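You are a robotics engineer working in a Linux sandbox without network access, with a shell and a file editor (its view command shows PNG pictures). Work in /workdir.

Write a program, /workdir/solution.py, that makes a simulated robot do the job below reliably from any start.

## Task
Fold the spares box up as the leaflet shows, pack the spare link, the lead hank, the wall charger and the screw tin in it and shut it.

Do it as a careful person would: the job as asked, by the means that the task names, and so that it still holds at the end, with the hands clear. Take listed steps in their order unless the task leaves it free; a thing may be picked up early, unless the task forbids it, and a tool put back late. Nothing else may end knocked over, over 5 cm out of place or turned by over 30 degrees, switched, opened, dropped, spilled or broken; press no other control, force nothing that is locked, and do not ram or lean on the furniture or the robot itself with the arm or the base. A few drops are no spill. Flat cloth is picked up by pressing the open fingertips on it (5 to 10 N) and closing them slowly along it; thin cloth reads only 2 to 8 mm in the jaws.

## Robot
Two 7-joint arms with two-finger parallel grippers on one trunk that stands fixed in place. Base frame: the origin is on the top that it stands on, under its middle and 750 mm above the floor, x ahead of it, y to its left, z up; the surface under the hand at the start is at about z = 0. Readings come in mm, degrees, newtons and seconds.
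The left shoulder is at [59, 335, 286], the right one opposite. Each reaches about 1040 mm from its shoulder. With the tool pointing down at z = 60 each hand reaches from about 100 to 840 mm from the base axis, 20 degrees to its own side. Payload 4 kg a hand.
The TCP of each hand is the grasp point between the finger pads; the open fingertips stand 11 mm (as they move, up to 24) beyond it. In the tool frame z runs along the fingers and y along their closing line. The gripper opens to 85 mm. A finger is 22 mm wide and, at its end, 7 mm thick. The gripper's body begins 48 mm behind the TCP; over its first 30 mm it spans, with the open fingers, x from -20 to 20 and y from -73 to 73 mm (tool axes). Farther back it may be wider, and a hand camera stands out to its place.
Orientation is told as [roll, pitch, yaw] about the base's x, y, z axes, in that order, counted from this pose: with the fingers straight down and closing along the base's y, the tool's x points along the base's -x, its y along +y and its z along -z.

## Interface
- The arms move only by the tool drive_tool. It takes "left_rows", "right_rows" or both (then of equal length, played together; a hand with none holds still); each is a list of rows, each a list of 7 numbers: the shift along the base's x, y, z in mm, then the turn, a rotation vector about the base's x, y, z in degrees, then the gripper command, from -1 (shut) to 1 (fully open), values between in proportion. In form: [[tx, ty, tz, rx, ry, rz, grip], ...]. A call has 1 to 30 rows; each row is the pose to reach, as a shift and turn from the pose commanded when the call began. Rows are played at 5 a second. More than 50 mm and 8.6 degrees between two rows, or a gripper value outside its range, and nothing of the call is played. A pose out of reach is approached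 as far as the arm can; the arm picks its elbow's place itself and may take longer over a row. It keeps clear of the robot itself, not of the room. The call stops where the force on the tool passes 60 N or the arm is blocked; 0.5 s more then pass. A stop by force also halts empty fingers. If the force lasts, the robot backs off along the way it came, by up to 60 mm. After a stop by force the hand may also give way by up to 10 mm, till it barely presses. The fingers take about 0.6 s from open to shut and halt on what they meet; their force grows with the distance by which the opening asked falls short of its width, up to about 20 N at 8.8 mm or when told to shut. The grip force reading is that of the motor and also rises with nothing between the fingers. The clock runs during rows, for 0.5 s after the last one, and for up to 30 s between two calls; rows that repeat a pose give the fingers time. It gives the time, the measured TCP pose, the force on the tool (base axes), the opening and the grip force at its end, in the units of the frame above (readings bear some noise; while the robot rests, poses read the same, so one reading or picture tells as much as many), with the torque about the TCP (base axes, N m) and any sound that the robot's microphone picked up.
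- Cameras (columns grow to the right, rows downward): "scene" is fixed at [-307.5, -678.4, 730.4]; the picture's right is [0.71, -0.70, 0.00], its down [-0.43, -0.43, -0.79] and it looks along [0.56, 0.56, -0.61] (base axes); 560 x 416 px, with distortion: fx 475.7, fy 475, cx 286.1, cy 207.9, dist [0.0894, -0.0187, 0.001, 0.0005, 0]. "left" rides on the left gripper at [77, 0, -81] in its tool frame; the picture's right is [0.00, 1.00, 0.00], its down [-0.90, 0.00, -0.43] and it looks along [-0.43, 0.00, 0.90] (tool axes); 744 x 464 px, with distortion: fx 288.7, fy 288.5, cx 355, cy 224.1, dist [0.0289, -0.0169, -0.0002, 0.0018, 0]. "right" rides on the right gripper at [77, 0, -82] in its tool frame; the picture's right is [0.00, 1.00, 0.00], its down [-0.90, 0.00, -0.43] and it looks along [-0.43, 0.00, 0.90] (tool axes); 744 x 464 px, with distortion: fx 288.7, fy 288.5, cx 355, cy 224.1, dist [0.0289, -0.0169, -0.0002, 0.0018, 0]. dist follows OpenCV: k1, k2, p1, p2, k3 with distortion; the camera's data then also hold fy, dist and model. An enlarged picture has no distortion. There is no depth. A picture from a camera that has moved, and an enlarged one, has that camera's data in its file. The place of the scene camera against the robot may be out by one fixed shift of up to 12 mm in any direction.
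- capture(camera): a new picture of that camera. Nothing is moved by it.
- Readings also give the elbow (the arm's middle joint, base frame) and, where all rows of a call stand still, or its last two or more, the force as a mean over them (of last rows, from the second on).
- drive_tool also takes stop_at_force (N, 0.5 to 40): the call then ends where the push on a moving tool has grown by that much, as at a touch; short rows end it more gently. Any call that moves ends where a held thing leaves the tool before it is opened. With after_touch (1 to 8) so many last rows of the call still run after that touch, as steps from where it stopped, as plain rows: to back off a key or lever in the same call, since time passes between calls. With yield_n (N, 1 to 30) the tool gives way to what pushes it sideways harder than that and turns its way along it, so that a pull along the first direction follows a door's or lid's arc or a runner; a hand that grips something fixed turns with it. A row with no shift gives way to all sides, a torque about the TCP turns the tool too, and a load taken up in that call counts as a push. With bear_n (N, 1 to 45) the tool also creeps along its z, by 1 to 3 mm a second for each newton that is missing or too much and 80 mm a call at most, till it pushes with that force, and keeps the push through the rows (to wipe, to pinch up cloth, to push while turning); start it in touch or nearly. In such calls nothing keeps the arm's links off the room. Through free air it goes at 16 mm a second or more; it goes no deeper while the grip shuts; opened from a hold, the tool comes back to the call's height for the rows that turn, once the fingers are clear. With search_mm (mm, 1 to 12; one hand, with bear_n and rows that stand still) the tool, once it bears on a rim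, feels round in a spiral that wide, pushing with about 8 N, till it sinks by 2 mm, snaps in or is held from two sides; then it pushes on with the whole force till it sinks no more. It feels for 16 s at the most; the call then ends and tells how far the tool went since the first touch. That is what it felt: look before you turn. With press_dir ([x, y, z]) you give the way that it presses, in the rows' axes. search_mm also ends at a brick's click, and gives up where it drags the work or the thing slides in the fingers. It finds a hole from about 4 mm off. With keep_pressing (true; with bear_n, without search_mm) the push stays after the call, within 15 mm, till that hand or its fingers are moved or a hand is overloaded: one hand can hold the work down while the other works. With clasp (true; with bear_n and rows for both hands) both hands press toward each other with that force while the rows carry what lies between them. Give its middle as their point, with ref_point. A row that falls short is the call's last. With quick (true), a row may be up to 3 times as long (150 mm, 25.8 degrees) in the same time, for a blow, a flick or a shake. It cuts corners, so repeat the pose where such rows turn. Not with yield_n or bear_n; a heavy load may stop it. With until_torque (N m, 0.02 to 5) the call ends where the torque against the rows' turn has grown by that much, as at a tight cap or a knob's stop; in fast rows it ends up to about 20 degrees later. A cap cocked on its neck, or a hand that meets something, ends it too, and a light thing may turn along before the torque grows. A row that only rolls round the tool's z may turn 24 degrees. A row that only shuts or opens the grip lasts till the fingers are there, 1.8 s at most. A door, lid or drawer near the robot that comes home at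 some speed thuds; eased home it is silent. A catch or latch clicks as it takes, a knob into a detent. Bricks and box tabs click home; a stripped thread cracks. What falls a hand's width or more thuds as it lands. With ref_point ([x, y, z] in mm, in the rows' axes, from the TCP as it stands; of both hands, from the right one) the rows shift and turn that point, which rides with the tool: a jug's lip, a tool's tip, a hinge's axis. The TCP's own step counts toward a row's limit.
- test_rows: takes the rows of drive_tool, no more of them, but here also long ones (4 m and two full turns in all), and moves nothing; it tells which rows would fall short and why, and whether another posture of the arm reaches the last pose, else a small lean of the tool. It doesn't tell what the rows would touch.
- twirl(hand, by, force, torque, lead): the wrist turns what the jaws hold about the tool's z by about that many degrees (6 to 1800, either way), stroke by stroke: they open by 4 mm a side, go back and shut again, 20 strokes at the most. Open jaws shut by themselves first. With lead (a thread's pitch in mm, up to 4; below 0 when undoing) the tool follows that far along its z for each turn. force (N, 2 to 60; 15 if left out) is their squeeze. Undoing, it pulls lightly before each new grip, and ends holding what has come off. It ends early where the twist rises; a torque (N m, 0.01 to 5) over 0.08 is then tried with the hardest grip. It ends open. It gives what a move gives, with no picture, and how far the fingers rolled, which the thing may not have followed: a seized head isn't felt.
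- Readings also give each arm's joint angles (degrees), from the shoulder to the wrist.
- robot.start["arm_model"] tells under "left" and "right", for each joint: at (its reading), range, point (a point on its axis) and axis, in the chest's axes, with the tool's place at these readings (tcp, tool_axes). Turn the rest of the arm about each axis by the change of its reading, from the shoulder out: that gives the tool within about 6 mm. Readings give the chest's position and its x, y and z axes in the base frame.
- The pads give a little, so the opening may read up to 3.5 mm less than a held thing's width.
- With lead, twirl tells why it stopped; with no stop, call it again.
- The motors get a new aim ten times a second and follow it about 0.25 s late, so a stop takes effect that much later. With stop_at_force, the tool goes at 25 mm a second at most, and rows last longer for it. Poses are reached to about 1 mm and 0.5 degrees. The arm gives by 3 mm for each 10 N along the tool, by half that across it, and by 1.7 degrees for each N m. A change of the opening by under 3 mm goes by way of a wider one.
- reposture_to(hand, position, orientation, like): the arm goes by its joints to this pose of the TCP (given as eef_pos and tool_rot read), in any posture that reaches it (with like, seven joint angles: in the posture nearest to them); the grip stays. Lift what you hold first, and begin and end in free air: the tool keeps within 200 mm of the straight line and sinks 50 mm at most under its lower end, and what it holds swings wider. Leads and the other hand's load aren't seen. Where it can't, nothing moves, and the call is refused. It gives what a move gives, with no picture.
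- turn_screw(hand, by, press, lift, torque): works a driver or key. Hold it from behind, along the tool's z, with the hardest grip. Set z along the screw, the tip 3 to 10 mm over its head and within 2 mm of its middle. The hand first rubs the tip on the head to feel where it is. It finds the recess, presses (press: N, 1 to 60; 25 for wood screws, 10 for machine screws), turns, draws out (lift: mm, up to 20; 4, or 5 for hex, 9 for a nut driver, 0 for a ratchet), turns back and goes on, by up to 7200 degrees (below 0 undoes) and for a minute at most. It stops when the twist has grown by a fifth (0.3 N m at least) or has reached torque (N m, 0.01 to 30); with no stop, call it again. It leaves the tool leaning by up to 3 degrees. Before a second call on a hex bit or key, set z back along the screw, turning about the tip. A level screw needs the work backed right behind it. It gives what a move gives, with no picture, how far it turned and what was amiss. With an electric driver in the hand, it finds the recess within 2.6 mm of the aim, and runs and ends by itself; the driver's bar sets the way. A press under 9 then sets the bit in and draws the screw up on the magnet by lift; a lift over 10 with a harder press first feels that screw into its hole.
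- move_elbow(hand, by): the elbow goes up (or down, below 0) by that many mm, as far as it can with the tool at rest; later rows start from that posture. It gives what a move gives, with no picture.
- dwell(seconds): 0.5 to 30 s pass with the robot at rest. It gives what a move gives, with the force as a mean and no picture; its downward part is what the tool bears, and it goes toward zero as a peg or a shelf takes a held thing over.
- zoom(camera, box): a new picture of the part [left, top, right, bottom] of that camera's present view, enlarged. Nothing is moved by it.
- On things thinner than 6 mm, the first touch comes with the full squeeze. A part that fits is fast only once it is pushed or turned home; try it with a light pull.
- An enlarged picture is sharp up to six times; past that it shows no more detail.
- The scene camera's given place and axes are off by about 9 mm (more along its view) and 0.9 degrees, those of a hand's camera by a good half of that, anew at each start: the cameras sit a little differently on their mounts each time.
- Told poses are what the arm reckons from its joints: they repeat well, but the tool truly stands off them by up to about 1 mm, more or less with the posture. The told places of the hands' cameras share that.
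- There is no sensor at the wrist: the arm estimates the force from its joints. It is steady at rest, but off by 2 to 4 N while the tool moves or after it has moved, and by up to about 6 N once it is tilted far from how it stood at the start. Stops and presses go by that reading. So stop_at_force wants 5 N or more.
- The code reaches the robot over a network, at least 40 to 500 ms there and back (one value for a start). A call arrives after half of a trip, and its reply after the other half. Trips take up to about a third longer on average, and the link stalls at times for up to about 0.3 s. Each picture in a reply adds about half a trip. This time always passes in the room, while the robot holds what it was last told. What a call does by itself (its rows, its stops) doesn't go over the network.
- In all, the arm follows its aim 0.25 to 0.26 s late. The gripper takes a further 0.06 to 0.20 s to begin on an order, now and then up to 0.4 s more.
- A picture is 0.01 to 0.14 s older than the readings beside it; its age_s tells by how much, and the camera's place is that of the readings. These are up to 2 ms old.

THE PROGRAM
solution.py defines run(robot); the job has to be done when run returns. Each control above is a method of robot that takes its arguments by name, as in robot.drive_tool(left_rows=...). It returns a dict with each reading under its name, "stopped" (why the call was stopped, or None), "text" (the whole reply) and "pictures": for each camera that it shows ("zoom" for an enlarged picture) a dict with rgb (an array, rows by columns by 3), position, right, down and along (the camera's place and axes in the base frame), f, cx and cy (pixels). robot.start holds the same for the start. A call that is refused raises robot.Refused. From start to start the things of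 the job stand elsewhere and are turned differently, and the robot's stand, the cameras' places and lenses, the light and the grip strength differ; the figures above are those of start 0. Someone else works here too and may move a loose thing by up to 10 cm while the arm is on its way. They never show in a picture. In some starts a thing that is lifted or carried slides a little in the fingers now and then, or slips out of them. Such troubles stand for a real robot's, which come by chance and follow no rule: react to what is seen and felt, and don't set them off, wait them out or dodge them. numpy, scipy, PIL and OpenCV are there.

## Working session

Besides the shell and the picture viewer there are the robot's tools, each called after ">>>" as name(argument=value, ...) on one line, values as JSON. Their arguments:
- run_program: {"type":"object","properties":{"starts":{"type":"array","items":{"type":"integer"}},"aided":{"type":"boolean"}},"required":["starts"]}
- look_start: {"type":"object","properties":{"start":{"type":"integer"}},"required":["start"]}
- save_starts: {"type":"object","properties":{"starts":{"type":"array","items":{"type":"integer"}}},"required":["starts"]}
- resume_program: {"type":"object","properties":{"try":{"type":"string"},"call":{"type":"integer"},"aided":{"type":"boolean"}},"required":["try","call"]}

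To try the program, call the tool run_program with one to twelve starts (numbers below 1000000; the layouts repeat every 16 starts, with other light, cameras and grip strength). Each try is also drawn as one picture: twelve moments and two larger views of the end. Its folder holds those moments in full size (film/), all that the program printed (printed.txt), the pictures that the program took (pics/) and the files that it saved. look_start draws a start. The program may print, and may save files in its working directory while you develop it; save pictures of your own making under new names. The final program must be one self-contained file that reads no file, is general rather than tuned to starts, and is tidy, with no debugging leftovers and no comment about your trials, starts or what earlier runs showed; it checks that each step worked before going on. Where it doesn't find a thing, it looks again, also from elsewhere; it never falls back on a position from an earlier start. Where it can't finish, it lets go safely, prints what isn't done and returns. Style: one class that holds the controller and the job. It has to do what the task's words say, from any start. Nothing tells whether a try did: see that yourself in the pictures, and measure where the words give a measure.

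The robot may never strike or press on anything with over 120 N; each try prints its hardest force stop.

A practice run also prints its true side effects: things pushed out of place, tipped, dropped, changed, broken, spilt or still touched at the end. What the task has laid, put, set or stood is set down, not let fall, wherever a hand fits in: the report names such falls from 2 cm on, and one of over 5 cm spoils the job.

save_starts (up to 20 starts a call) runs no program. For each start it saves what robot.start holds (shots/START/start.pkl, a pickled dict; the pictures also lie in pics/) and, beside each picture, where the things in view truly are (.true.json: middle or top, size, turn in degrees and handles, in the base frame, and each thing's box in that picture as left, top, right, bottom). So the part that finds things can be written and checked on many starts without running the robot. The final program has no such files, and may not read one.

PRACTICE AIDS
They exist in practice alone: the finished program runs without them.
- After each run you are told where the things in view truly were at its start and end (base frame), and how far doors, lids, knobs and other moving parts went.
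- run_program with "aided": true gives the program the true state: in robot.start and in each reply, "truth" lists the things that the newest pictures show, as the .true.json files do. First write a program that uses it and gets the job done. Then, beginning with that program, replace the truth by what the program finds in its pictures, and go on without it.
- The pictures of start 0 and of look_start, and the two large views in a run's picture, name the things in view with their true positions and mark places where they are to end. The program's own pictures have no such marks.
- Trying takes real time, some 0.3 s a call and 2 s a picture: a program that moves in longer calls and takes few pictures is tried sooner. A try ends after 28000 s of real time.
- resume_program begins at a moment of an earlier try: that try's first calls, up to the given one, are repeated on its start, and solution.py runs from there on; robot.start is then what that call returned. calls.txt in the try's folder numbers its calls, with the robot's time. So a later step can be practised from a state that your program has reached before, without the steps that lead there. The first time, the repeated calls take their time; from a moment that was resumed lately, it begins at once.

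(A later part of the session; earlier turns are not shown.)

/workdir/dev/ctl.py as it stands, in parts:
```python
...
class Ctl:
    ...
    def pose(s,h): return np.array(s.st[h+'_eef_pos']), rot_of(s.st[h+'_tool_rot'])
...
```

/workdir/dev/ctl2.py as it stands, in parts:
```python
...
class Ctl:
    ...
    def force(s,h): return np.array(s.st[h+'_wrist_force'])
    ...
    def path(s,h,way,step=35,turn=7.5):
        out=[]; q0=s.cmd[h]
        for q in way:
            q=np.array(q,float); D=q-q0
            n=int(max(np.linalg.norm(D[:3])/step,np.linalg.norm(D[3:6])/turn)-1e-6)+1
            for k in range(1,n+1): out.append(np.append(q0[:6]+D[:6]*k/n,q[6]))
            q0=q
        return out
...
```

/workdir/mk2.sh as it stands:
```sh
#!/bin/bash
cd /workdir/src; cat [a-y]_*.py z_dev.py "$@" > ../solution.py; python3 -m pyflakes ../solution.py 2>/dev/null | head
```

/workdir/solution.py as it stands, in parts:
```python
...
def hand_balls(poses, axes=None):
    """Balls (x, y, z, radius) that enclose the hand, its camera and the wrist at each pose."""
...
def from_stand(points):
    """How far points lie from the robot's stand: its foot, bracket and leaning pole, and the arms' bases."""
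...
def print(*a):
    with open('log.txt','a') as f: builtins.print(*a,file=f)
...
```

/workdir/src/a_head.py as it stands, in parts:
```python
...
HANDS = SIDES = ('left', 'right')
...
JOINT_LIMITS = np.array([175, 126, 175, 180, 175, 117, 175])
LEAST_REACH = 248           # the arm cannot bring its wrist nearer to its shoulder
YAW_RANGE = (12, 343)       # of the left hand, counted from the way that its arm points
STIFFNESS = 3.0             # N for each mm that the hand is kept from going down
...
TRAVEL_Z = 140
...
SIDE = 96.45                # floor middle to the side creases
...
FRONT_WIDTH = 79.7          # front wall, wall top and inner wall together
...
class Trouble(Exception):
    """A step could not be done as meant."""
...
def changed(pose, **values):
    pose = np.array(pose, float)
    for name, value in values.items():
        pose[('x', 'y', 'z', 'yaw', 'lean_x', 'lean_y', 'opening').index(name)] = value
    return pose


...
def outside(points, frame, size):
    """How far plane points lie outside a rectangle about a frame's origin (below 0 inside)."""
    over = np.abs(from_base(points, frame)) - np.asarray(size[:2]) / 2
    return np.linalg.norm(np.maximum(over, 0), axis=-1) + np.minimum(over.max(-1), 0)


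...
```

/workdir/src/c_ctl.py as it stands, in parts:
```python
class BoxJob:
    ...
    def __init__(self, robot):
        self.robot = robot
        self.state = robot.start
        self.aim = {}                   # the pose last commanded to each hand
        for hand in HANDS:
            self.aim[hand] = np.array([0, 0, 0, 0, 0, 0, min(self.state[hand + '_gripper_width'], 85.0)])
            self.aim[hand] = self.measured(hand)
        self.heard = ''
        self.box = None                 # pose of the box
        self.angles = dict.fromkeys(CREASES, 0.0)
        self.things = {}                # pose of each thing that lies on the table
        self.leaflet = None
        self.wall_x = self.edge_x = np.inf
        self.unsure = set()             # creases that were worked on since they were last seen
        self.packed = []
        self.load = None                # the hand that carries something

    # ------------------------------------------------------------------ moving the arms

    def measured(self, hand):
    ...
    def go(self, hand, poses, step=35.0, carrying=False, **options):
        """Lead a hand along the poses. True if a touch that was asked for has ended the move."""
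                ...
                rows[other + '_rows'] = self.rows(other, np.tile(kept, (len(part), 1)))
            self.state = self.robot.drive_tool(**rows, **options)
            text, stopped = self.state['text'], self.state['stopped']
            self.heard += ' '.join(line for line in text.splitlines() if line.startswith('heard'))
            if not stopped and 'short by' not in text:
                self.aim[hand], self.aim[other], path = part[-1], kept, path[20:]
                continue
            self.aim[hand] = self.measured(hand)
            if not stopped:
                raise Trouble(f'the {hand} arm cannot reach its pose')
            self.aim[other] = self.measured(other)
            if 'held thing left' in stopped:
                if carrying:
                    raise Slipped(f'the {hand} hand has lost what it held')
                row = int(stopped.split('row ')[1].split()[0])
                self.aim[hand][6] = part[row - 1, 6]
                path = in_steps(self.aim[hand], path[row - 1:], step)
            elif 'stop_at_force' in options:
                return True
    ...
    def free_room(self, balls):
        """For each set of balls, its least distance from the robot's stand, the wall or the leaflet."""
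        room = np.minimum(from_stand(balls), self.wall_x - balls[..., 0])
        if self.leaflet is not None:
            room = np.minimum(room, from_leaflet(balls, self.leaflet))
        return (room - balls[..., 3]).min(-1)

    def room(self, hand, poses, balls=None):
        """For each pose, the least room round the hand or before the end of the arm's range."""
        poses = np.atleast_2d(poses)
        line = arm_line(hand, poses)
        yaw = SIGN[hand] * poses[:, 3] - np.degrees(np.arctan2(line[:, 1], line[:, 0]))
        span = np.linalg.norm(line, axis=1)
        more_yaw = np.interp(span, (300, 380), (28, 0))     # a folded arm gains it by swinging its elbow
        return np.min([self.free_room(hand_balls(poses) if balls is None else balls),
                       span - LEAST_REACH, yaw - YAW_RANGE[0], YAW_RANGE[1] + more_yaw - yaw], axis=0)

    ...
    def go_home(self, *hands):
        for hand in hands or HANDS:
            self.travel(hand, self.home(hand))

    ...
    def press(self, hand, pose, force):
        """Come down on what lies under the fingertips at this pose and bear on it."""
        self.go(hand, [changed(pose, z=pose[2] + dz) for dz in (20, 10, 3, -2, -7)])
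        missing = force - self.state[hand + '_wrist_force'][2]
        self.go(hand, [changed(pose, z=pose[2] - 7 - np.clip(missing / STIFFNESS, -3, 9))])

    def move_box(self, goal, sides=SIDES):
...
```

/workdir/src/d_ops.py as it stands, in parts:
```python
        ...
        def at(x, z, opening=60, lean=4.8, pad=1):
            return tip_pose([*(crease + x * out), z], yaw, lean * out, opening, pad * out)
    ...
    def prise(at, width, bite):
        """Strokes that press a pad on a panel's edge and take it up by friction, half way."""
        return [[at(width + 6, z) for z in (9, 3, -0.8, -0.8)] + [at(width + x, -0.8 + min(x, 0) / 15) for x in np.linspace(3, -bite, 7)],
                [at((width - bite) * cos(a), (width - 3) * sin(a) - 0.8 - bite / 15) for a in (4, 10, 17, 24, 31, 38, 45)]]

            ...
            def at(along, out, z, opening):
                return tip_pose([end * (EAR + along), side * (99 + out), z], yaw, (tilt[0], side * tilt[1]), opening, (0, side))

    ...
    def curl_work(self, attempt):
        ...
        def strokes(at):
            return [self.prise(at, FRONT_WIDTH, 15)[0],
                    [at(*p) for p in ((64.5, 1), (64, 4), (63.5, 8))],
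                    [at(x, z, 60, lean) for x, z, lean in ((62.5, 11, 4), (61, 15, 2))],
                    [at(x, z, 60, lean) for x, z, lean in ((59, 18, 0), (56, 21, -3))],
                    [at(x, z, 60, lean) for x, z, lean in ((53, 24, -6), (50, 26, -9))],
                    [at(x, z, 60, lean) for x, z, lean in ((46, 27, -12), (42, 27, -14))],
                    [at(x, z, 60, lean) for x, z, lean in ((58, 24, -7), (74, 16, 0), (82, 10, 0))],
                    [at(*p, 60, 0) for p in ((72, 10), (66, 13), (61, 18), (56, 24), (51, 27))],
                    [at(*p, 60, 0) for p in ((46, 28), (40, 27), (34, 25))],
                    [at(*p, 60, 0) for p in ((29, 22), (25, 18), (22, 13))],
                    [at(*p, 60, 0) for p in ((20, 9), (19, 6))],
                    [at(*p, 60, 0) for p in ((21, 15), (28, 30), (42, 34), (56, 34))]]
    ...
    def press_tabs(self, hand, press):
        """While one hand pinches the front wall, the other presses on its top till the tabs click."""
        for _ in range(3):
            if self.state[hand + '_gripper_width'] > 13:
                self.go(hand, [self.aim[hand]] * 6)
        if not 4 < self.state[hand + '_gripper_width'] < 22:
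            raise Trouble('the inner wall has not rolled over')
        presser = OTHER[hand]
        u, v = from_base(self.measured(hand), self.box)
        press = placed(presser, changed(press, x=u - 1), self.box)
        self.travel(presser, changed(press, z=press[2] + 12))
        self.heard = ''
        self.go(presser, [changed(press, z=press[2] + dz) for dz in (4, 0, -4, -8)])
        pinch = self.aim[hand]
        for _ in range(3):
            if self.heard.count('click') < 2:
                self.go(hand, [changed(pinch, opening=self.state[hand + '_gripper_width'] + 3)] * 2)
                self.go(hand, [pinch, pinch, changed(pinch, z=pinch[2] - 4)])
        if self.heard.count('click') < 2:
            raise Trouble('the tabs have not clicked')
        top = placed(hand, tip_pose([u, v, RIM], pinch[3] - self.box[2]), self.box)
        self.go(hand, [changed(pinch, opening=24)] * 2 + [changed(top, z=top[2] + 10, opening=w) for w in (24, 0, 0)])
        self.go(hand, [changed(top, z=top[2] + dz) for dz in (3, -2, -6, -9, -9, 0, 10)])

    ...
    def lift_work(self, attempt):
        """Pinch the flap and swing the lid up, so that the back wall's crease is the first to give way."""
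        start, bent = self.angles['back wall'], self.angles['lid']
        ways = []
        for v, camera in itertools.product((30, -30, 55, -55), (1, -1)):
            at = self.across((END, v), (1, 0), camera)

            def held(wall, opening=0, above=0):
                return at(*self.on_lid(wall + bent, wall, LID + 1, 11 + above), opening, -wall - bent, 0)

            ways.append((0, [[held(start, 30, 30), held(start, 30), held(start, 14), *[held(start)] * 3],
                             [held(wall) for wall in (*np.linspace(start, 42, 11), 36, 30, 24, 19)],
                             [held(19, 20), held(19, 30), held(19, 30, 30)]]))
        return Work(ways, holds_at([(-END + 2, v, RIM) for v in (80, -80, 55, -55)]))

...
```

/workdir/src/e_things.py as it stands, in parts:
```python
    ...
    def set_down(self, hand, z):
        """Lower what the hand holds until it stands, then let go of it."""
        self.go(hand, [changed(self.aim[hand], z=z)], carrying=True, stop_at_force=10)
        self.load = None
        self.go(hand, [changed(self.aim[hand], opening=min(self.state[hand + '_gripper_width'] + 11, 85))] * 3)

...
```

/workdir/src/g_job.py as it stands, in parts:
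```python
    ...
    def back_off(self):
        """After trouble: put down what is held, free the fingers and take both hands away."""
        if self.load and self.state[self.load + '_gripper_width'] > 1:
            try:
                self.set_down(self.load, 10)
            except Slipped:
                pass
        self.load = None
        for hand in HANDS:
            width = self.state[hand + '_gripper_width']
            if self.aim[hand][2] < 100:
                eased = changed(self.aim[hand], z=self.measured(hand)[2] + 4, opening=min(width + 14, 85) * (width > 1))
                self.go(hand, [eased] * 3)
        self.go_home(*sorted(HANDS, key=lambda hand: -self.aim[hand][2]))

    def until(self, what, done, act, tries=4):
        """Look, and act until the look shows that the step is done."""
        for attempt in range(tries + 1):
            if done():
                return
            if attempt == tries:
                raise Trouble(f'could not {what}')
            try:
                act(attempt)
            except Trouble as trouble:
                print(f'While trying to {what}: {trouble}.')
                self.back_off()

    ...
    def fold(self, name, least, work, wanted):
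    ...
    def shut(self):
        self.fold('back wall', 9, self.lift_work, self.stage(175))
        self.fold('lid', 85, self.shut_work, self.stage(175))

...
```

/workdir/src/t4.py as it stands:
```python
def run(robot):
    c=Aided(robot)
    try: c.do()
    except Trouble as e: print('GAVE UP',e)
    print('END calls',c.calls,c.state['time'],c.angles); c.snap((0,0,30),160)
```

```bash
cd /workdir; for s in 065_start10 063_start10 065_start3 065_start6 063_start12 063_start9 063_start5; do echo "#### $s"; grep -v swing runs/$s/log.txt | sed -n '/fold the inner wall call/,/fold the front wall/p' | sed -n '/  cast/,$p' | grep -v -E "^(left_|right_|chest|time|left joints)" | cut -c1-150 | sed -n '1p;4,15p'; done
```

```text
#### 065_start10
  cast left start [-124.    22.    30.4   90.    -4.8    0.    60. ] hold [ 24.6  58.3  26.  180.   16.    8.    0. ] press None box [ 224.8   32.8 -1
 469 r p(25,59,28) e(-0,1,11) F(1,5,33) w0 g24   >> 
 487 l p(-124,23,30) e(0,1,-0) F(-0,-1,1) w60 g0   >> 
 490 l p(-115,21,21) e(-12,-1,1) F(-19,-4,-0) w63 g9   >>  box[ 223.7   33.9 -178.2]
 491 l p(-114,21,32) e(-12,-1,3) F(-19,-4,1) w63 g10   >> h1=3 h2=7 h3=7
 493 l p(-110,21,40) e(-11,-1,4) F(-17,-5,3) w63 g10   >> h2=14 h3=13
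 494 l p(-102,21,43) e(-10,-1,5) F(-16,-5,7) w63 g9   >> h1=-0 h2=28 h3=18
 495 l p(-92,22,47) e(-8,-0,7) F(-15,-4,11) w63 g10   >> h2=40 h3=23
 496 l p(-82,21,47) e(-7,-1,9) F(-10,-6,18) w63 g11   >> h2=37 h3=43
 498 l p(-119,22,29) e(-0,0,-0) F(1,-1,-0) w60 g0   >> h2=18 h3=22
 500 l p(-90,22,47) e(-2,0,1) F(-4,-1,-0) w61 g1   >> h1=6 h2=31 h3=38
 501 l p(-75,22,47) e(-5,0,3) F(-8,-2,3) w61 g4   >> h1=3 h2=44 h3=52
 502 l p(-60,23,37) e(-2,1,5) F(-2,-1,9) w61 g3   >> h1=-0 h2=84 h3=57
#### 063_start10
  cast left start [-124.    15.    30.4   90.    -4.8    0.    60. ] hold [ 24.6  58.3  26.  180.   16.    8.    0. ] press None box [ 224.6   27.8 -1
 378 r p(24,59,28) e(-0,1,11) F(-1,4,34) w0 g24   >> 
 396 l p(-124,15,30) e(-0,-0,-1) F(-0,-0,2) w60 g0   >> 
 399 l p(-115,14,21) e(-12,-1,2) F(-18,-3,-0) w63 g9   >> 
 400 l p(-113,14,32) e(-11,-1,3) F(-18,-3,1) w63 g9   >> h1=3 h2=7 h3=7 box[ 222.7   28.6 -176.9]
 402 l p(-109,14,39) e(-11,-1,4) F(-18,-5,3) w63 g10   >> h2=13 h3=13
 403 l p(-102,14,43) e(-10,-1,5) F(-16,-5,6) w63 g10   >> h1=-0 h2=28 h3=18
 404 l p(-93,15,47) e(-9,-0,7) F(-14,-5,11) w64 g11   >> h2=40
 405 l p(-82,15,47) e(-7,-0,9) F(-13,-6,19) w64 g12   >> h2=50 h3=26
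 407 l p(-118,14,29) e(0,-1,0) F(1,-1,0) w60 g0   >> h2=18 h3=8
 408 l p(-92,15,49) e(-4,0,3) F(-8,-1,3) w62 g4   >> h2=47 h3=22
 410 l p(-75,17,47) e(-5,2,3) F(-7,-0,4) w62 g4   >> h1=5 h2=65
 411 l p(-60,17,37) e(-2,2,5) F(-3,-0,9) w61 g3   >> eLF=78 eRF=78 h1=-0 h2=112
#### 065_start3
  cast right start [-124.    32.    30.4  270.    -4.8    0.    60. ] hold [ 24.6  -3.3  26.  180.   16.   -8.    0. ] press None box [ 234.8   23.4 -
 381 l p(25,-3,28) e(0,0,11) F(1,-6,34) w0 g35   >> 
 399 r p(-124,32,30) e(-0,-0,-0) F(1,1,0) w60 g0   >> 
 401 r p(-117,34,22) e(-14,2,3) F(-19,4,-0) w62 g10   >> h1=2 box[ 232.4   22.2 -179.1]
 403 r p(-117,34,34) e(-15,2,4) F(-19,5,3) w63 g11   >> h2=8 h3=8
 404 r p(-112,34,40) e(-14,2,5) F(-19,6,7) w63 g12   >> h1=-0 h2=15 h3=17
 405 r p(-104,33,46) e(-12,1,8) F(-15,6,11) w63 g11   >> h3=35
 406 r p(-93,33,48) e(-9,1,8) F(-9,4,16) w62 g10   >> h2=8 h3=59
 407 r p(-80,33,48) e(-5,1,10) F(-4,6,20) w62 g10   >> h2=4 h3=81
 408 r p(-118,31,29) e(0,-1,0) F(2,-0,-1) w60 g0   >> h2=0 h3=29
 410 r p(-89,32,46) e(-1,-0,0) F(-1,-1,0) w60 g1   >> h1=7 h2=8 h3=65
 411 r p(-74,32,45) e(-3,-0,1) F(-4,1,2) w61 g3   >> h2=12 h3=93
 413 r p(-62,32,34) e(-3,-0,2) F(-4,0,3) w61 g3   >> h1=1 h3=136
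#### 065_start6
  cast left start [-124.    32.    30.4  270.    -4.8    0.    60. ] hold [ 24.6  -3.3  26.  270.   16.   -8.    0. ] press None box [218.6  36.8  -1.
 332 r p(24,-3,27) e(-0,0,13) F(-2,-7,30) w0 g16   >> 
 338 l p(-124,33,30) e(0,1,-0) F(0,2,1) w60 g0   >> 
 341 l p(-111,35,20) e(-8,3,0) F(-21,5,3) w64 g11   >>  box[225.6  37.8  -2.6]
 342 l p(-110,36,28) e(-9,4,-2) F(-22,7,2) w65 g12   >> h2=5 h3=6 box[230.2  37.8  -3.5]
 343 l p(-109,37,35) e(-11,5,-0) F(-25,6,6) w66 g14   >> h2=12 h3=13
 344 l p(-102,36,40) e(-11,4,2) F(-24,7,12) w66 g15   >> h2=14 h3=25
 345 l p(-94,36,43) e(-10,4,3) F(-19,5,14) w66 g13   >> h2=8 h3=48
 346 l p(-83,36,44) e(-8,4,6) F(-14,8,22) w66 g14   >> h2=2 h3=70
 348 l p(-118,33,29) e(0,1,0) F(0,0,0) w60 g0   >> h2=-1 h3=24
 349 l p(-90,31,47) e(-2,-1,1) F(-6,1,0) w62 g3   >> h2=8 h3=63
 350 l p(-73,31,45) e(-3,-1,1) F(-7,-0,3) w62 g3   >> h2=11 h3=89
 352 l p(-59,31,34) e(-0,-1,2) F(-1,2,6) w61 g2   >> h2=8 h3=137
#### 063_start12
  cast left start [-124.    45.    30.4  270.    -4.8    0.    60. ] hold [ 24.6  18.4  25.3 270.   16.  -16.    0. ] press None box [222.6  28.6   0.
 292 r p(24,19,28) e(-0,0,12) F(-3,-5,31) w0 g15   >> 
 297 l p(-124,46,30) e(0,1,-0) F(0,-1,-0) w60 g0   >> 
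 300 l p(-112,46,20) e(-9,1,1) F(-24,2,10) w64 g14   >> eLF=76 box[229.8  30.2   0. ]
 302 l p(-109,48,29) e(-7,3,-1) F(-19,3,1) w64 g9   >> SL=74 eLF=73 h2=6 h3=6 box[237.6  30.2  -0.9]
 303 l p(-108,47,36) e(-9,2,1) F(-23,3,6) w64 g13   >> eLF=78 h2=12 h3=13
 304 l p(-102,47,40) e(-10,2,1) F(-22,2,10) w64 g14   >> eLF=84 h2=14 h3=22
 306 l p(-92,47,44) e(-8,2,4) F(-18,3,18) w64 g13   >> eLF=94 h2=7 h3=47
 307 l p(-83,46,45) e(-8,1,7) F(-15,4,22) w64 g15   >> eLF=104 h2=3 h3=66
 309 l p(-118,46,30) e(1,1,1) F(1,-1,-1) w60 g0   >> eLF=73 h2=-0 h3=25
 311 l p(-89,45,47) e(-1,0,1) F(-5,1,2) w59 g3   >> eLF=96 h2=9 h3=59
 313 l p(-72,45,45) e(-2,-0,1) F(-6,-0,3) w61 g4   >> eLF=73 h1=2 h3=83
 314 l p(-59,45,34) e(-1,-0,2) F(-3,-1,7) w61 g3   >> h1=-0 h3=131
#### 063_start9
  cast left start [-124.    56.    30.4  270.    -4.8    0.    60. ] hold [ 24.6  21.7  26.  270.   16.   -8.    0. ] press None box [221.   29.4   1.
 331 r p(24,22,27) e(-1,-0,13) F(-4,-8,32) w0 g30   >> 
 336 l p(-124,56,30) e(0,-0,-0) F(-0,1,1) w60 g0   >> 
 340 l p(-111,58,20) e(-8,2,0) F(-21,4,3) w63 g11   >> eLF=79 box[228.2  30.8   0.7]
 343 l p(-102,56,30) e(-0,-0,0) F(-1,0,0) w60 g0   >> eLF=86 box[236.4  30.6  -0.3]
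 344 l p(-99,56,36) e(-1,-0,1) F(-1,1,0) w60 g0   >> eLF=94
 345 l p(-92,55,39) e(-0,-1,1) F(-1,-0,0) w60 g0   >> eLF=102
 346 l p(-84,56,40) e(-0,-0,0) F(-1,-1,1) w60 g0   >> eLF=112
 347 l p(-75,55,40) e(-0,-1,1) F(-1,-1,2) w60 g0   >> eLF=123
 349 l p(-119,56,30) e(-0,0,1) F(0,-0,1) w60 g0   >> eLF=72
 350 l p(-88,55,47) e(-1,-1,1) F(-1,0,-0) w60 g0   >> eLF=107
 352 l p(-71,56,45) e(-1,-0,1) F(-0,-0,1) w60 g0   >> eLF=124
 353 l p(-59,56,32) e(-0,-0,0) F(-0,0,2) w60 g0   >> eLF=138
#### 063_start5
  cast left start [-124.    56.    30.4  270.    -4.8    0.    60. ] hold [ 24.6  21.7  26.  270.   16.   -8.    0. ] press None box [221.2  30.4   1.
 320 r p(24,22,27) e(-1,0,12) F(-3,-6,30) w0 g24   >> 
 326 l p(-124,56,30) e(-1,0,-0) F(1,-1,1) w60 g0   >> 
 329 l p(-111,58,20) e(-8,2,1) F(-20,4,4) w62 g12   >> eLF=78 box[229.   31.6   1.2]
 331 l p(-109,59,29) e(-7,3,-1) F(-19,5,4) w63 g10   >> eLF=80 h2=6 h3=6 box[236.6  32.2   0.2]
 332 l p(-108,58,35) e(-10,2,0) F(-24,2,8) w64 g14   >> eLF=85 h2=11 h3=12
 334 l p(-103,58,40) e(-11,2,2) F(-24,2,12) w64 g14   >> eLF=92 h2=14 h3=23
 335 l p(-94,58,44) e(-10,2,3) F(-17,2,16) w63 g14   >> eLF=104 h2=8 h3=46
 336 l p(-83,58,45) e(-8,2,7) F(-15,4,23) w64 g14   >> eLF=117 h2=2 h3=68
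 338 l p(-118,56,29) e(0,-0,0) F(-0,1,-0) w60 g0   >> eLF=73 h2=-1 h3=25
 340 l p(-90,56,47) e(-2,0,1) F(-4,-1,5) w61 g3   >> eLF=106 h2=8 h3=61
 341 l p(-74,55,46) e(-3,-1,2) F(-5,-1,4) w61 g3   >> eLF=123 h1=3 h2=11 h3=81
 343 l p(-59,55,34) e(-0,-1,2) F(-1,-2,8) w60 g2   >> eLF=138 eRF=71 h1=-0 h2=8 h3=133
```

```bash
cd /workdir; cat > /tmp/t.py <<'E'
import sys; sys.path.insert(0,'/workdir')
from solution import *
import builtins
for p in ([98.3,47.3,27.8,90,-4.8,0,60],[98.3,47.3,24,90,-4.8,0,60],[98.8,73,20,270,-4.8,0,60],[98,77,20,270,-4.8,0,60]):
    b=hand_balls(np.array(p))[0]; d=from_stand(b)-b[:,3]; k=np.argsort(d)[:4]; builtins.print(p,[(b[i].round().tolist(),round(d[i],1)) for i in k])
E
python3 /tmp/t.py; grep -h "meet the robot" runs/*/log.txt runs/*/printed.txt 2>/dev/null | sort | uniq -c | cut -c1-200; grep -l "meet the robot" runs/*/log.txt runs/*/printed.txt
```

```text
[98.3, 47.3, 27.8, 90, -4.8, 0, 60] [([33.0, 47.0, 99.0, 15.0], np.float64(4.7)), ([78.0, 47.0, 91.0, 25.0], np.float64(5.9)), ([40.0, 47.0, 78.0, 15.0], np.float64(6.6)), ([90.0, 47.0, 132.0, 40.0], np.float64(7.4))]
[98.3, 47.3, 24, 90, -4.8, 0, 60] [([33.0, 47.0, 95.0, 15.0], np.float64(3.4)), ([90.0, 47.0, 129.0, 40.0], np.float64(5.1)), ([78.0, 47.0, 88.0, 25.0], np.float64(6.0)), ([40.0, 47.0, 75.0, 15.0], np.float64(6.6))]
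[98.8, 73, 20, 270, -4.8, 0, 60] [([92.0, 33.0, 105.0, 22.0], np.float64(6.2)), ([90.0, 33.0, 128.0, 22.0], np.float64(14.8)), ([90.0, 73.0, 125.0, 40.0], np.float64(23.4)), ([34.0, 73.0, 91.0, 15.0], np.float64(25.4))]
[98, 77, 20, 270, -4.8, 0, 60] [([91.0, 37.0, 105.0, 22.0], np.float64(7.9)), ([89.0, 37.0, 128.0, 22.0], np.float64(16.2)), ([89.0, 77.0, 125.0, 40.0], np.float64(26.7)), ([33.0, 77.0, 91.0, 15.0], np.float64(28.7))]
      1   105 down | l p(-122,22,28) e(0.4,-0.3,7.7) F(1,-0,0) w60 g0 el(99,110,642)  left hand out of reach, approached as far as the arm can: row 10 (row 10: the arm would meet the robot's body; sho
      1 0 40 40 x 68.0 my room [-25.] [-25.] 0 (row 29: the arm would meet the robot's body; short by 4.0 mm and 0.0 degrees; no clear posture reaches the last pose from here)
      1 270 0 21 x 108.0 my room [-15.] [-15.] 0 (row 19: the arm would meet the robot's body; short by 5.0 mm and 0.0 degrees; no clear posture reaches the last pose from here)
      1 270 0 40 x 92.0 my room [-24.] [-24.] 0 (row 23: the arm would meet the robot's body; short by 7.0 mm and 0.0 degrees; no clear posture reaches the last pose from here)
      1 270 40 21 x 100.0 my room [-9.1] [-7.5] 0 (row 21: the arm would meet the robot's body; short by 5.0 mm and 0.0 degrees; no clear posture reaches the last pose from here)
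      1 270 40 40 x 84.0 my room [-12.3] [-10.] 0 (row 25: the arm would meet the robot's body; short by 4.0 mm and 0.0 degrees; no clear posture reaches the last pose from here)
      1 90 0 21 x 108.0 my room [-15.] [-15.] 0 (row 19: the arm would meet the robot's body; short by 5.0 mm and 0.0 degrees; no clear posture reaches the last pose from here)
      1 90 0 40 x 92.0 my room [-24.] [-24.] 0 (row 23: the arm would meet the robot's body; short by 6.0 mm and 0.0 degrees; no clear posture reaches the last pose from here)
      1 90 40 21 x 100.0 my room [-7.5] [-7.5] 0 (row 21: the arm would meet the robot's body; short by 5.0 mm and 0.0 degrees; no clear posture reaches the last pose from here)
      1 90 40 40 x 84.0 my room [-10.] [-10.] 0 (row 25: the arm would meet the robot's body; short by 4.0 mm and 0.0 degrees; no clear posture reaches the last pose from here)
      1 left 0 [0, 0, 130] left hand would fall short: row 4 (row 4: the arm would meet the robot's body; short by 85.0 mm and 0.0 degrees; no clear posture reaches the last pose from here; it does wi
      1 left 0 [0, 100, 30] left hand would fall short: row 4 (row 4: the arm would meet the robot's body; short by 35.0 mm and 0.0 degrees; no clear posture reaches the last pose from here)
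      1 left 0 [0, 60, 30] left hand would fall short: row 4 (row 4: the arm would meet the robot's body; short by 85.0 mm and 0.0 degrees; no clear posture reaches the last pose from here)
      1 left 0 [100, 0, 30] left hand would fall short: row 4 (row 4: the arm would meet the robot's body; short by 11.0 mm and 0.0 degrees; no clear posture reaches the last pose from here; it does w
      1 left 0 [60, 0, 30] left hand would fall short: row 4 (row 4: the arm would meet the robot's body; short by 66.0 mm and 0.0 degrees; no clear posture reaches the last pose from here; it does wi
      1 left 180 [0, 0, 130] left hand would fall short: row 4 (row 4: the arm would meet the robot's body; short by 47.0 mm and 0.0 degrees; no clear posture reaches the last pose from here; it does 
      1 left 180 [0, 100, 30] left hand would fall short: row 4 (row 4: the arm would meet the robot's body; short by 35.0 mm and 0.0 degrees; no clear posture reaches the last pose from here)
      1 left 180 [0, 60, 30] left hand would fall short: row 4 (row 4: the arm would meet the robot's body; short by 85.0 mm and 0.0 degrees; no clear posture reaches the last pose from here)
      1 left 180 [60, 0, 30] left hand would fall short: row 4 (row 4: the arm would meet the robot's body; short by 14.0 mm and 0.0 degrees; no clear posture reaches the last pose from here; it does 
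      1 left 85 -248 0 left hand would fall short: row 2, 3 (row 2: the arm would meet the robot's body; short by 45.0 mm and 0.0 degrees; no clear posture reaches the last pose from here)
      1 left 85 -248 180 left hand would fall short: row 2, 3 (row 2: the arm would meet the robot's body; short by 43.0 mm and 0.0 degrees; no clear posture reaches the last pose from here)
      1 left 90 [0, 0, 130] left hand would fall short: row 4 (row 4: the arm would meet the robot's body; short by 80.0 mm and 0.0 degrees; no clear posture reaches the last pose from here)
      1 left 90 [0, 100, 30] left hand would fall short: row 4 (row 4: the arm would meet the robot's body; short by 34.0 mm and 0.0 degrees; no clear posture reaches the last pose from here; it does 
      1 left 90 [0, 60, 30] left hand would fall short: row 4 (row 4: the arm would meet the robot's body; short by 65.0 mm and 0.0 degrees; no clear posture reaches the last pose from here; it does w
      1 left 90 [100, 0, 30] left hand would fall short: row 4 (row 4: the arm would meet the robot's body; short by 20.0 mm and 0.0 degrees; no clear posture reaches the last pose from here)
      1 left 90 [60, 0, 30] left hand would fall short: row 4 (row 4: the arm would meet the robot's body; short by 60.0 mm and 0.0 degrees; no clear posture reaches the last pose from here)
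      3 left hand out of reach, approached as far as the arm can: row 2 (row 2: the arm would meet the robot's body; short by 4.0 mm and 0.0 degrees)
      1 left hand out of reach, approached as far as the arm can: row 5 (row 5: the arm would meet the robot's body; short by 4.0 mm and 8.0 degrees)
      1 left hand would fall short: row 5, 6, 7, 8, 9, 10, 11, 12, 13 (row 5: the arm would meet the robot's body; short by 4.0 mm and 8.0 degrees; another posture of the arm reaches the last pose)
      1 right 0 [0, -100, 30] right hand would fall short: row 4 (row 4: the arm would meet the robot's body; short by 35.0 mm and 0.0 degrees; no clear posture reaches the last pose from here)
      1 right 0 [0, -60, 30] right hand would fall short: row 4 (row 4: the arm would meet the robot's body; short by 85.0 mm and 0.0 degrees; no clear posture reaches the last pose from here)
      1 right 0 [0, 0, 130] right hand would fall short: row 4 (row 4: the arm would meet the robot's body; short by 85.0 mm and 0.0 degrees; no clear posture reaches the last pose from here; it does 
      1 right 0 [100, 0, 30] right hand would fall short: row 4 (row 4: the arm would meet the robot's body; short by 11.0 mm and 0.0 degrees; no clear posture reaches the last pose from here; it does
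      1 right 0 [60, 0, 30] right hand would fall short: row 4 (row 4: the arm would meet the robot's body; short by 66.0 mm and 0.0 degrees; no clear posture reaches the last pose from here; it does 
      1 right 180 [0, -100, 30] right hand would fall short: row 4 (row 4: the arm would meet the robot's body; short by 35.0 mm and 0.0 degrees; no clear posture reaches the last pose from here)
      1 right 180 [0, -60, 30] right hand would fall short: row 4 (row 4: the arm would meet the robot's body; short by 85.0 mm and 0.0 degrees; no clear posture reaches the last pose from here)
      1 right 180 [0, 0, 130] right hand would fall short: row 4 (row 4: the arm would meet the robot's body; short by 46.0 mm and 0.0 degrees; no clear posture reaches the last pose from here; it doe
      1 right 180 [60, 0, 30] right hand would fall short: row 4 (row 4: the arm would meet the robot's body; short by 14.0 mm and 0.0 degrees; no clear posture reaches the last pose from here; it doe
      1 right 85 248 0 right hand would fall short: row 2, 3 (row 2: the arm would meet the robot's body; short by 45.0 mm and 0.0 degrees; no clear posture reaches the last pose from here)
      1 right 90 [0, -100, 30] right hand would fall short: row 4 (row 4: the arm would meet the robot's body; short by 34.0 mm and 0.0 degrees; no clear posture reaches the last pose from here; it do
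      1 right 90 [0, -60, 30] right hand would fall short: row 4 (row 4: the arm would meet the robot's body; short by 65.0 mm and 0.0 degrees; no clear posture reaches the last pose from here; it doe
      1 right 90 [0, 0, 130] right hand would fall short: row 4 (row 4: the arm would meet the robot's body; short by 79.0 mm and 0.0 degrees; no clear posture reaches the last pose from here)
      1 right 90 [100, 0, 30] right hand would fall short: row 4 (row 4: the arm would meet the robot's body; short by 20.0 mm and 0.0 degrees; no clear posture reaches the last pose from here)
      1 right 90 [60, 0, 30] right hand would fall short: row 4 (row 4: the arm would meet the robot's body; short by 59.0 mm and 0.0 degrees; no clear posture reaches the last pose from here)
runs/014_start7/log.txt
runs/019_start9/log.txt
runs/059_start2/log.txt
runs/062_start9/log.txt
runs/065_start4/log.txt
runs/005_start9/printed.txt
```

```bash
cd /workdir; cp -r src src_bak3; python3 - <<'E'
import re
def sub(f,a,b):
    s=open(f).read(); assert s.count(a)==1,(f,a,s.count(a)); open(f,'w').write(s.replace(a,b))
# curl: lean earlier
sub('src/d_ops.py','''            return [self.prise(at, FRONT_WIDTH, 15)[0],
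                    [at(*p) for p in ((64.5, 1), (64, 4), (63.5, 8))],
                    [at(x, z, 60, lean) for x, z, lean in ((62.5, 11, 4), (61, 15, 2))],
                    [at(x, z, 60, lean) for x, z, lean in ((59, 18, 0), (56, 21, -3))],
                    [at(x, z, 60, lean) for x, z, lean in ((53, 24, -6), (50, 26, -9))],
                    [at(x, z, 60, lean) for x, z, lean in ((46, 27, -12), (42, 27, -14))],
''','''            return [self.prise(at, FRONT_WIDTH, 16)[0],
                    [at(x, z, 60, lean) for x, z, lean in ((63.5, 1, 4.5), (63, 3.5, 3), (62.5, 6.5, 0))],
                    [at(x, z, 60, lean) for x, z, lean in ((61.5, 9, -3), (60, 12, -6))],
                    [at(x, z, 60, lean) for x, z, lean in ((58, 15, -9), (55.5, 18, -12))],
                    [at(x, z, 60, lean) for x, z, lean in ((53, 21, -14), (50, 23.5, -14))],
                    [at(x, z, 60, lean) for x, z, lean in ((46, 26, -14), (42, 27, -14))],
''')
sub('src/d_ops.py','''        for _ in range(3):
            if self.heard.count('click') < 2:
                self.go(hand,''','''        for force in (42, 48, 51, 51, 51):
            if self.heard.count('click') < 2:
                self.bear(presser, force)
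                self.go(hand,''')
sub('src/c_ctl.py','''        missing = force - self.state[hand + '_wrist_force'][2]
        self.go(hand, [changed(pose, z=pose[2] - 7 - np.clip(missing / STIFFNESS, -3, 9))])
''','''        self.bear(hand, force)

    def bear(self, hand, force):
        """Make a hand that presses down press with this force."""
        missing = force - self.state[hand + '_wrist_force'][2]
        self.go(hand, [changed(self.aim[hand], z=self.aim[hand][2] - np.clip(missing / STIFFNESS, -3, 9))])
''')
sub('src/c_ctl.py','''room = np.minimum(from_stand(balls), self.wall_x - balls[..., 0])''','''room = np.minimum(from_stand(balls) - self.berth, self.wall_x - balls[..., 0])''')
sub('src/c_ctl.py','''        self.load = None                # the hand that carries something
''','''        self.load = None                # the hand that carries something
        self.berth = 4                  # kept from the stand; it grows when the robot holds a move back
''')
sub('src/c_ctl.py','''            if not stopped:
                raise Trouble(f'the {hand} arm cannot''','''            if not stopped:
                self.berth += 3 * ("robot's body" in text)
                raise Trouble(f'the {hand} arm cannot''')
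sub('src/d_ops.py','''opening, -wall - bent, 0)''','''opening, max(-wall - bent, -36), 0)''')
sub('src/d_ops.py','''[held(wall) for wall in (*np.linspace(start, 42, 11), 36, 30, 24, 19)],
                             [held(19, 20), held(19, 30), held(19, 30, 30)]]))''','''[held(wall) for wall in np.linspace(start, 68 + 8 * attempt, 16)],
                             [held(wall) for wall in range(62, 25, -6)],
                             [held(26, 20), held(26, 36), held(26, 36, 30)]]))''')
s=open('src/g_job.py').read()
a=s.index('        if self.load and'); b=s.index('    def until')
s=s[:a]+'''        widths = {hand: self.state[hand + '_gripper_width'] for hand in HANDS}
        if self.load and widths[self.load] > 1:
            try:
                self.set_down(self.load, 10)
            except Slipped:
                pass
        for hand in sorted(HANDS, key=widths.get, reverse=True):    # a hand that holds the box down leaves last
            if self.aim[hand][2] < TRAVEL_Z + 40 and widths[hand] > 1:
                on_card = not self.load and outside(self.aim[hand], self.box, (400, 2 * SIDE + 40)) < 0
                self.go(hand, [changed(self.measured(hand), opening=min(widths[hand] + (36 if on_card else 11), 85))] * 4)
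            self.go(hand, [changed(self.aim[hand], z=max(self.aim[hand][2] + 30, TRAVEL_Z))])
        self.load = None
        self.go_home(*sorted(HANDS, key=lambda hand: abs(self.aim[hand][1]), reverse=True))

'''+s[b:]
s=s.replace("self.fold('back wall', 9,","self.fold('back wall', 12,")
open('src/g_job.py','w').write(s)
E
./mk2.sh t4.py; export OMP_NUM_THREADS=1; (python3 fake.py 0 4 1 6 9 12> /tmp/f1.txt 2>&1 &  python3 fake.py 10 3 2 14 7 11 > /tmp/f2.txt 2>&1; wait); cut -c1-220 /tmp/f1.txt /tmp/f2.txt
```

```text
0 ok calls 313 rows 1061 cpu 24 [155.  35.   0.] ['drag', 'move', 'move', 'move', 'move', 'link', 'hank', 'charger', 'tin'] settles 90
       lim 0 front wall left [210. 190. 330.   0.  12.   0.   0.] [134.  80. 140. 270.  -5.   0.  68.] [ 33.  -7.   0. 110.  -6.  87. 148.] [  80.    9.    1.  134.    8.   36. -175.]
       post 38 wall charger left [  27. -208.   29.  114.   -8.   18.    0.] [ 91.  45. -13. 106.  59.  24. -86.]
4 ok calls 317 rows 1065 cpu 25 [155.  35.   0.] ['move', 'move', 'move', 'move', 'link', 'hank', 'charger', 'tin'] settles 91
       lim 0 front wall left [210. 190. 330.   0.  12.   0.   0.] [134.  80. 140. 270.  -5.   0.  68.] [ 33.  -7.   0. 110.  -6.  87. 148.] [  80.    9.    1.  134.    8.   36. -175.]
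1 ok calls 338 rows 1093 cpu 26 [175.  75.   8.] ['move', 'move', 'move', 'move', 'link', 'hank', 'charger', 'tin', 'move'] settles 106
       lim 0 inner wall left [210. 190. 330.   0.  12.   0.   0.] [ 98.  85. 140. 270.  -5.   0.  60.] [ 33.  -7.   0. 110.  -6.  87. 148.] [ 81.   8.  -7. 136.  10.  36. 175.]
6 ok calls 341 rows 1136 cpu 26 [155.  35.   0.] ['hank', 'move', 'link', 'move', 'move', 'move', 'link', 'hank', 'charger', 'tin'] settles 97
       lim 0 front wall left [210. 190. 330.   0.  12.   0.   0.] [134.  80. 140. 270.  -5.   0.  68.] [ 33.  -7.   0. 110.  -6.  87. 148.] [  80.    9.    1.  134.    8.   36. -175.]
       elbow z 443 spare link right [375. 270.  27.   0.   0.   0.  30.] [ 55.  69. -23.  45.  22.  70. 108.]
9 ok calls 330 rows 1132 cpu 26 [155.  35.   0.] ['hank', 'move', 'move', 'move', 'move', 'link', 'hank', 'charger', 'tin'] settles 93
       lim 0 front wall left [210. 190. 330.   0.  12.   0.   0.] [134.  80. 140. 270.  -5.   0.  68.] [ 33.  -7.   0. 110.  -6.  87. 148.] [  80.    9.    1.  134.    8.   36. -175.]
10 ok calls 345 rows 1188 cpu 30 [127.  35.   0.] ['drag', 'charger', 'drag', 'tin', 'drag', 'move', 'move', 'link', 'hank', 'hank', 'charger', 'tin'] settles 101
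       lim 0 inner wall left [297.  45.  38. 270. -14.   0.  60.] [  69.   34.   12.  129.   26.   12. -175.]
       post 20 lead hank left [  17. -250.   29.  178.  -26.    1.    0.] [  99.   60.  -18.   70.   44.   67. -130.]
       elbow z 393 lead hank left [ 153. -130.   77.    0.   26.    0.    0.] [ 28.  76. -82.  90.  51.  72.  70.]
3 ok calls 318 rows 1116 cpu 24 [127.  35.   0.] ['charger', 'move', 'move', 'link', 'hank', 'charger', 'tin'] settles 92
       lim 0 inner wall left [297.  45.  38. 270. -14.   0.  60.] [  69.   34.   12.  129.   26.   12. -175.]
2 ok calls 312 rows 1096 cpu 24 [127.  35.   0.] ['drag', 'move', 'charger', 'move', 'link', 'hank', 'charger', 'tin'] settles 90
       lim 0 inner wall left [297.  45.  38. 270. -14.   0.  60.] [  69.   34.   12.  129.   26.   12. -175.]
14 ok calls 332 rows 1155 cpu 30 [127.  35.   0.] ['charger', 'move', 'tin', 'move', 'link', 'hank', 'charger', 'tin'] settles 96
       lim 0 inner wall left [297.  45.  38. 270. -14.   0.  60.] [  69.   34.   12.  129.   26.   12. -175.]
       err -54 screw tin left [ 200. -308.  140.   90.   -0.  -20.    0.] [ 78.  77.  -7.  11.  14. 110.  13.]
       elbow z 317 screw tin left [ 200. -308.   27.   90.   -0.  -20.   46.] [ 84.  85.  71.  11. -65. 110.  17.]
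7 ok calls 319 rows 1067 cpu 25 [155.  35.   0.] ['move', 'move', 'move', 'move', 'link', 'hank', 'charger', 'tin'] settles 93
       lim 0 front wall left [210. 190. 330.   0.  12.   0.   0.] [134.  80. 140. 270.  -5.   0.  68.] [ 33.  -7.   0. 110.  -6.  87. 148.] [  80.    9.    1.  134.    8.   36. -175.]
       err -10 wall charger left [142.  -9. 104.  90.   0.  20.  45.] [  70.   17.   -1.  140.  132.   -6. -113.]
       post 44 wall charger left [  34. -202.   29.  104.   -5.   19.   50.] [ 90.  43.  -9. 109.  55.  16. -72.]
11 ok calls 319 rows 1086 cpu 25 [155.  35.   0.] ['move', 'move', 'move', 'move', 'link', 'hank', 'charger', 'tin'] settles 92
       lim 0 front wall left [210. 190. 330.   0.  12.   0.   0.] [134.  80. 140. 270.  -5.   0.  68.] [ 33.  -7.   0. 110.  -6.  87. 148.] [  80.    9.    1.  134.    8.   36. -175.]
```

```bash
cd /workdir; python3 - <<'E'
def sub(f,a,b):
    s=open(f).read(); assert s.count(a)==1,(f,a,s.count(a)); open(f,'w').write(s.replace(a,b))
sub('src/a_head.py',"LEAST_REACH = 248           # the arm cannot bring its wrist nearer to its shoulder","REACH = (248, 715)          # how near to its shoulder and how far from it the wrist can be")
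sub('src/c_ctl.py',"span - LEAST_REACH, yaw","span - REACH[0], REACH[1] - span, yaw")
E
./mk2.sh t4.py; export OMP_NUM_THREADS=1; (python3 fake.py 14 7 > /tmp/f1.txt 2>&1 &  python3 fake.py 10 0 > /tmp/f2.txt 2>&1; wait); cut -c1-220 /tmp/f1.txt /tmp/f2.txt
```

```text
14 ok calls 330 rows 1153 cpu 28 [127.  35.   0.] ['charger', 'move', 'tin', 'move', 'link', 'hank', 'charger', 'tin'] settles 94
       lim 0 inner wall left [297.  45.  38. 270. -14.   0.  60.] [  69.   34.   12.  129.   26.   12. -175.]
7 ok calls 319 rows 1067 cpu 24 [155.  35.   0.] ['move', 'move', 'move', 'move', 'link', 'hank', 'charger', 'tin'] settles 93
       lim 0 front wall left [210. 190. 330.   0.  12.   0.   0.] [134.  80. 140. 270.  -5.   0.  68.] [ 33.  -7.   0. 110.  -6.  87. 148.] [  80.    9.    1.  134.    8.   36. -175.]
       err -10 wall charger left [142.  -9. 104.  90.   0.  20.  45.] [  70.   17.   -1.  140.  132.   -6. -113.]
       post 44 wall charger left [  34. -202.   29.  104.   -5.   19.   50.] [ 90.  43.  -9. 109.  55.  16. -72.]
10 ok calls 345 rows 1188 cpu 29 [127.  35.   0.] ['drag', 'charger', 'drag', 'tin', 'drag', 'move', 'move', 'link', 'hank', 'hank', 'charger', 'tin'] settles 101
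       lim 0 inner wall left [297.  45.  38. 270. -14.   0.  60.] [  69.   34.   12.  129.   26.   12. -175.]
       post 20 lead hank left [  17. -250.   29.  178.  -26.    1.    0.] [  99.   60.  -18.   70.   44.   67. -130.]
       elbow z 393 lead hank left [ 153. -130.   77.    0.   26.    0.    0.] [ 28.  76. -82.  90.  51.  72.  70.]
0 ok calls 313 rows 1061 cpu 24 [155.  35.   0.] ['drag', 'move', 'move', 'move', 'move', 'link', 'hank', 'charger', 'tin'] settles 90
       lim 0 front wall left [210. 190. 330.   0.  12.   0.   0.] [134.  80. 140. 270.  -5.   0.  68.] [ 33.  -7.   0. 110.  -6.  87. 148.] [  80.    9.    1.  134.    8.   36. -175.]
       post 38 wall charger left [  27. -208.   29.  114.   -8.   18.    0.] [ 91.  45. -13. 106.  59.  24. -86.]
```

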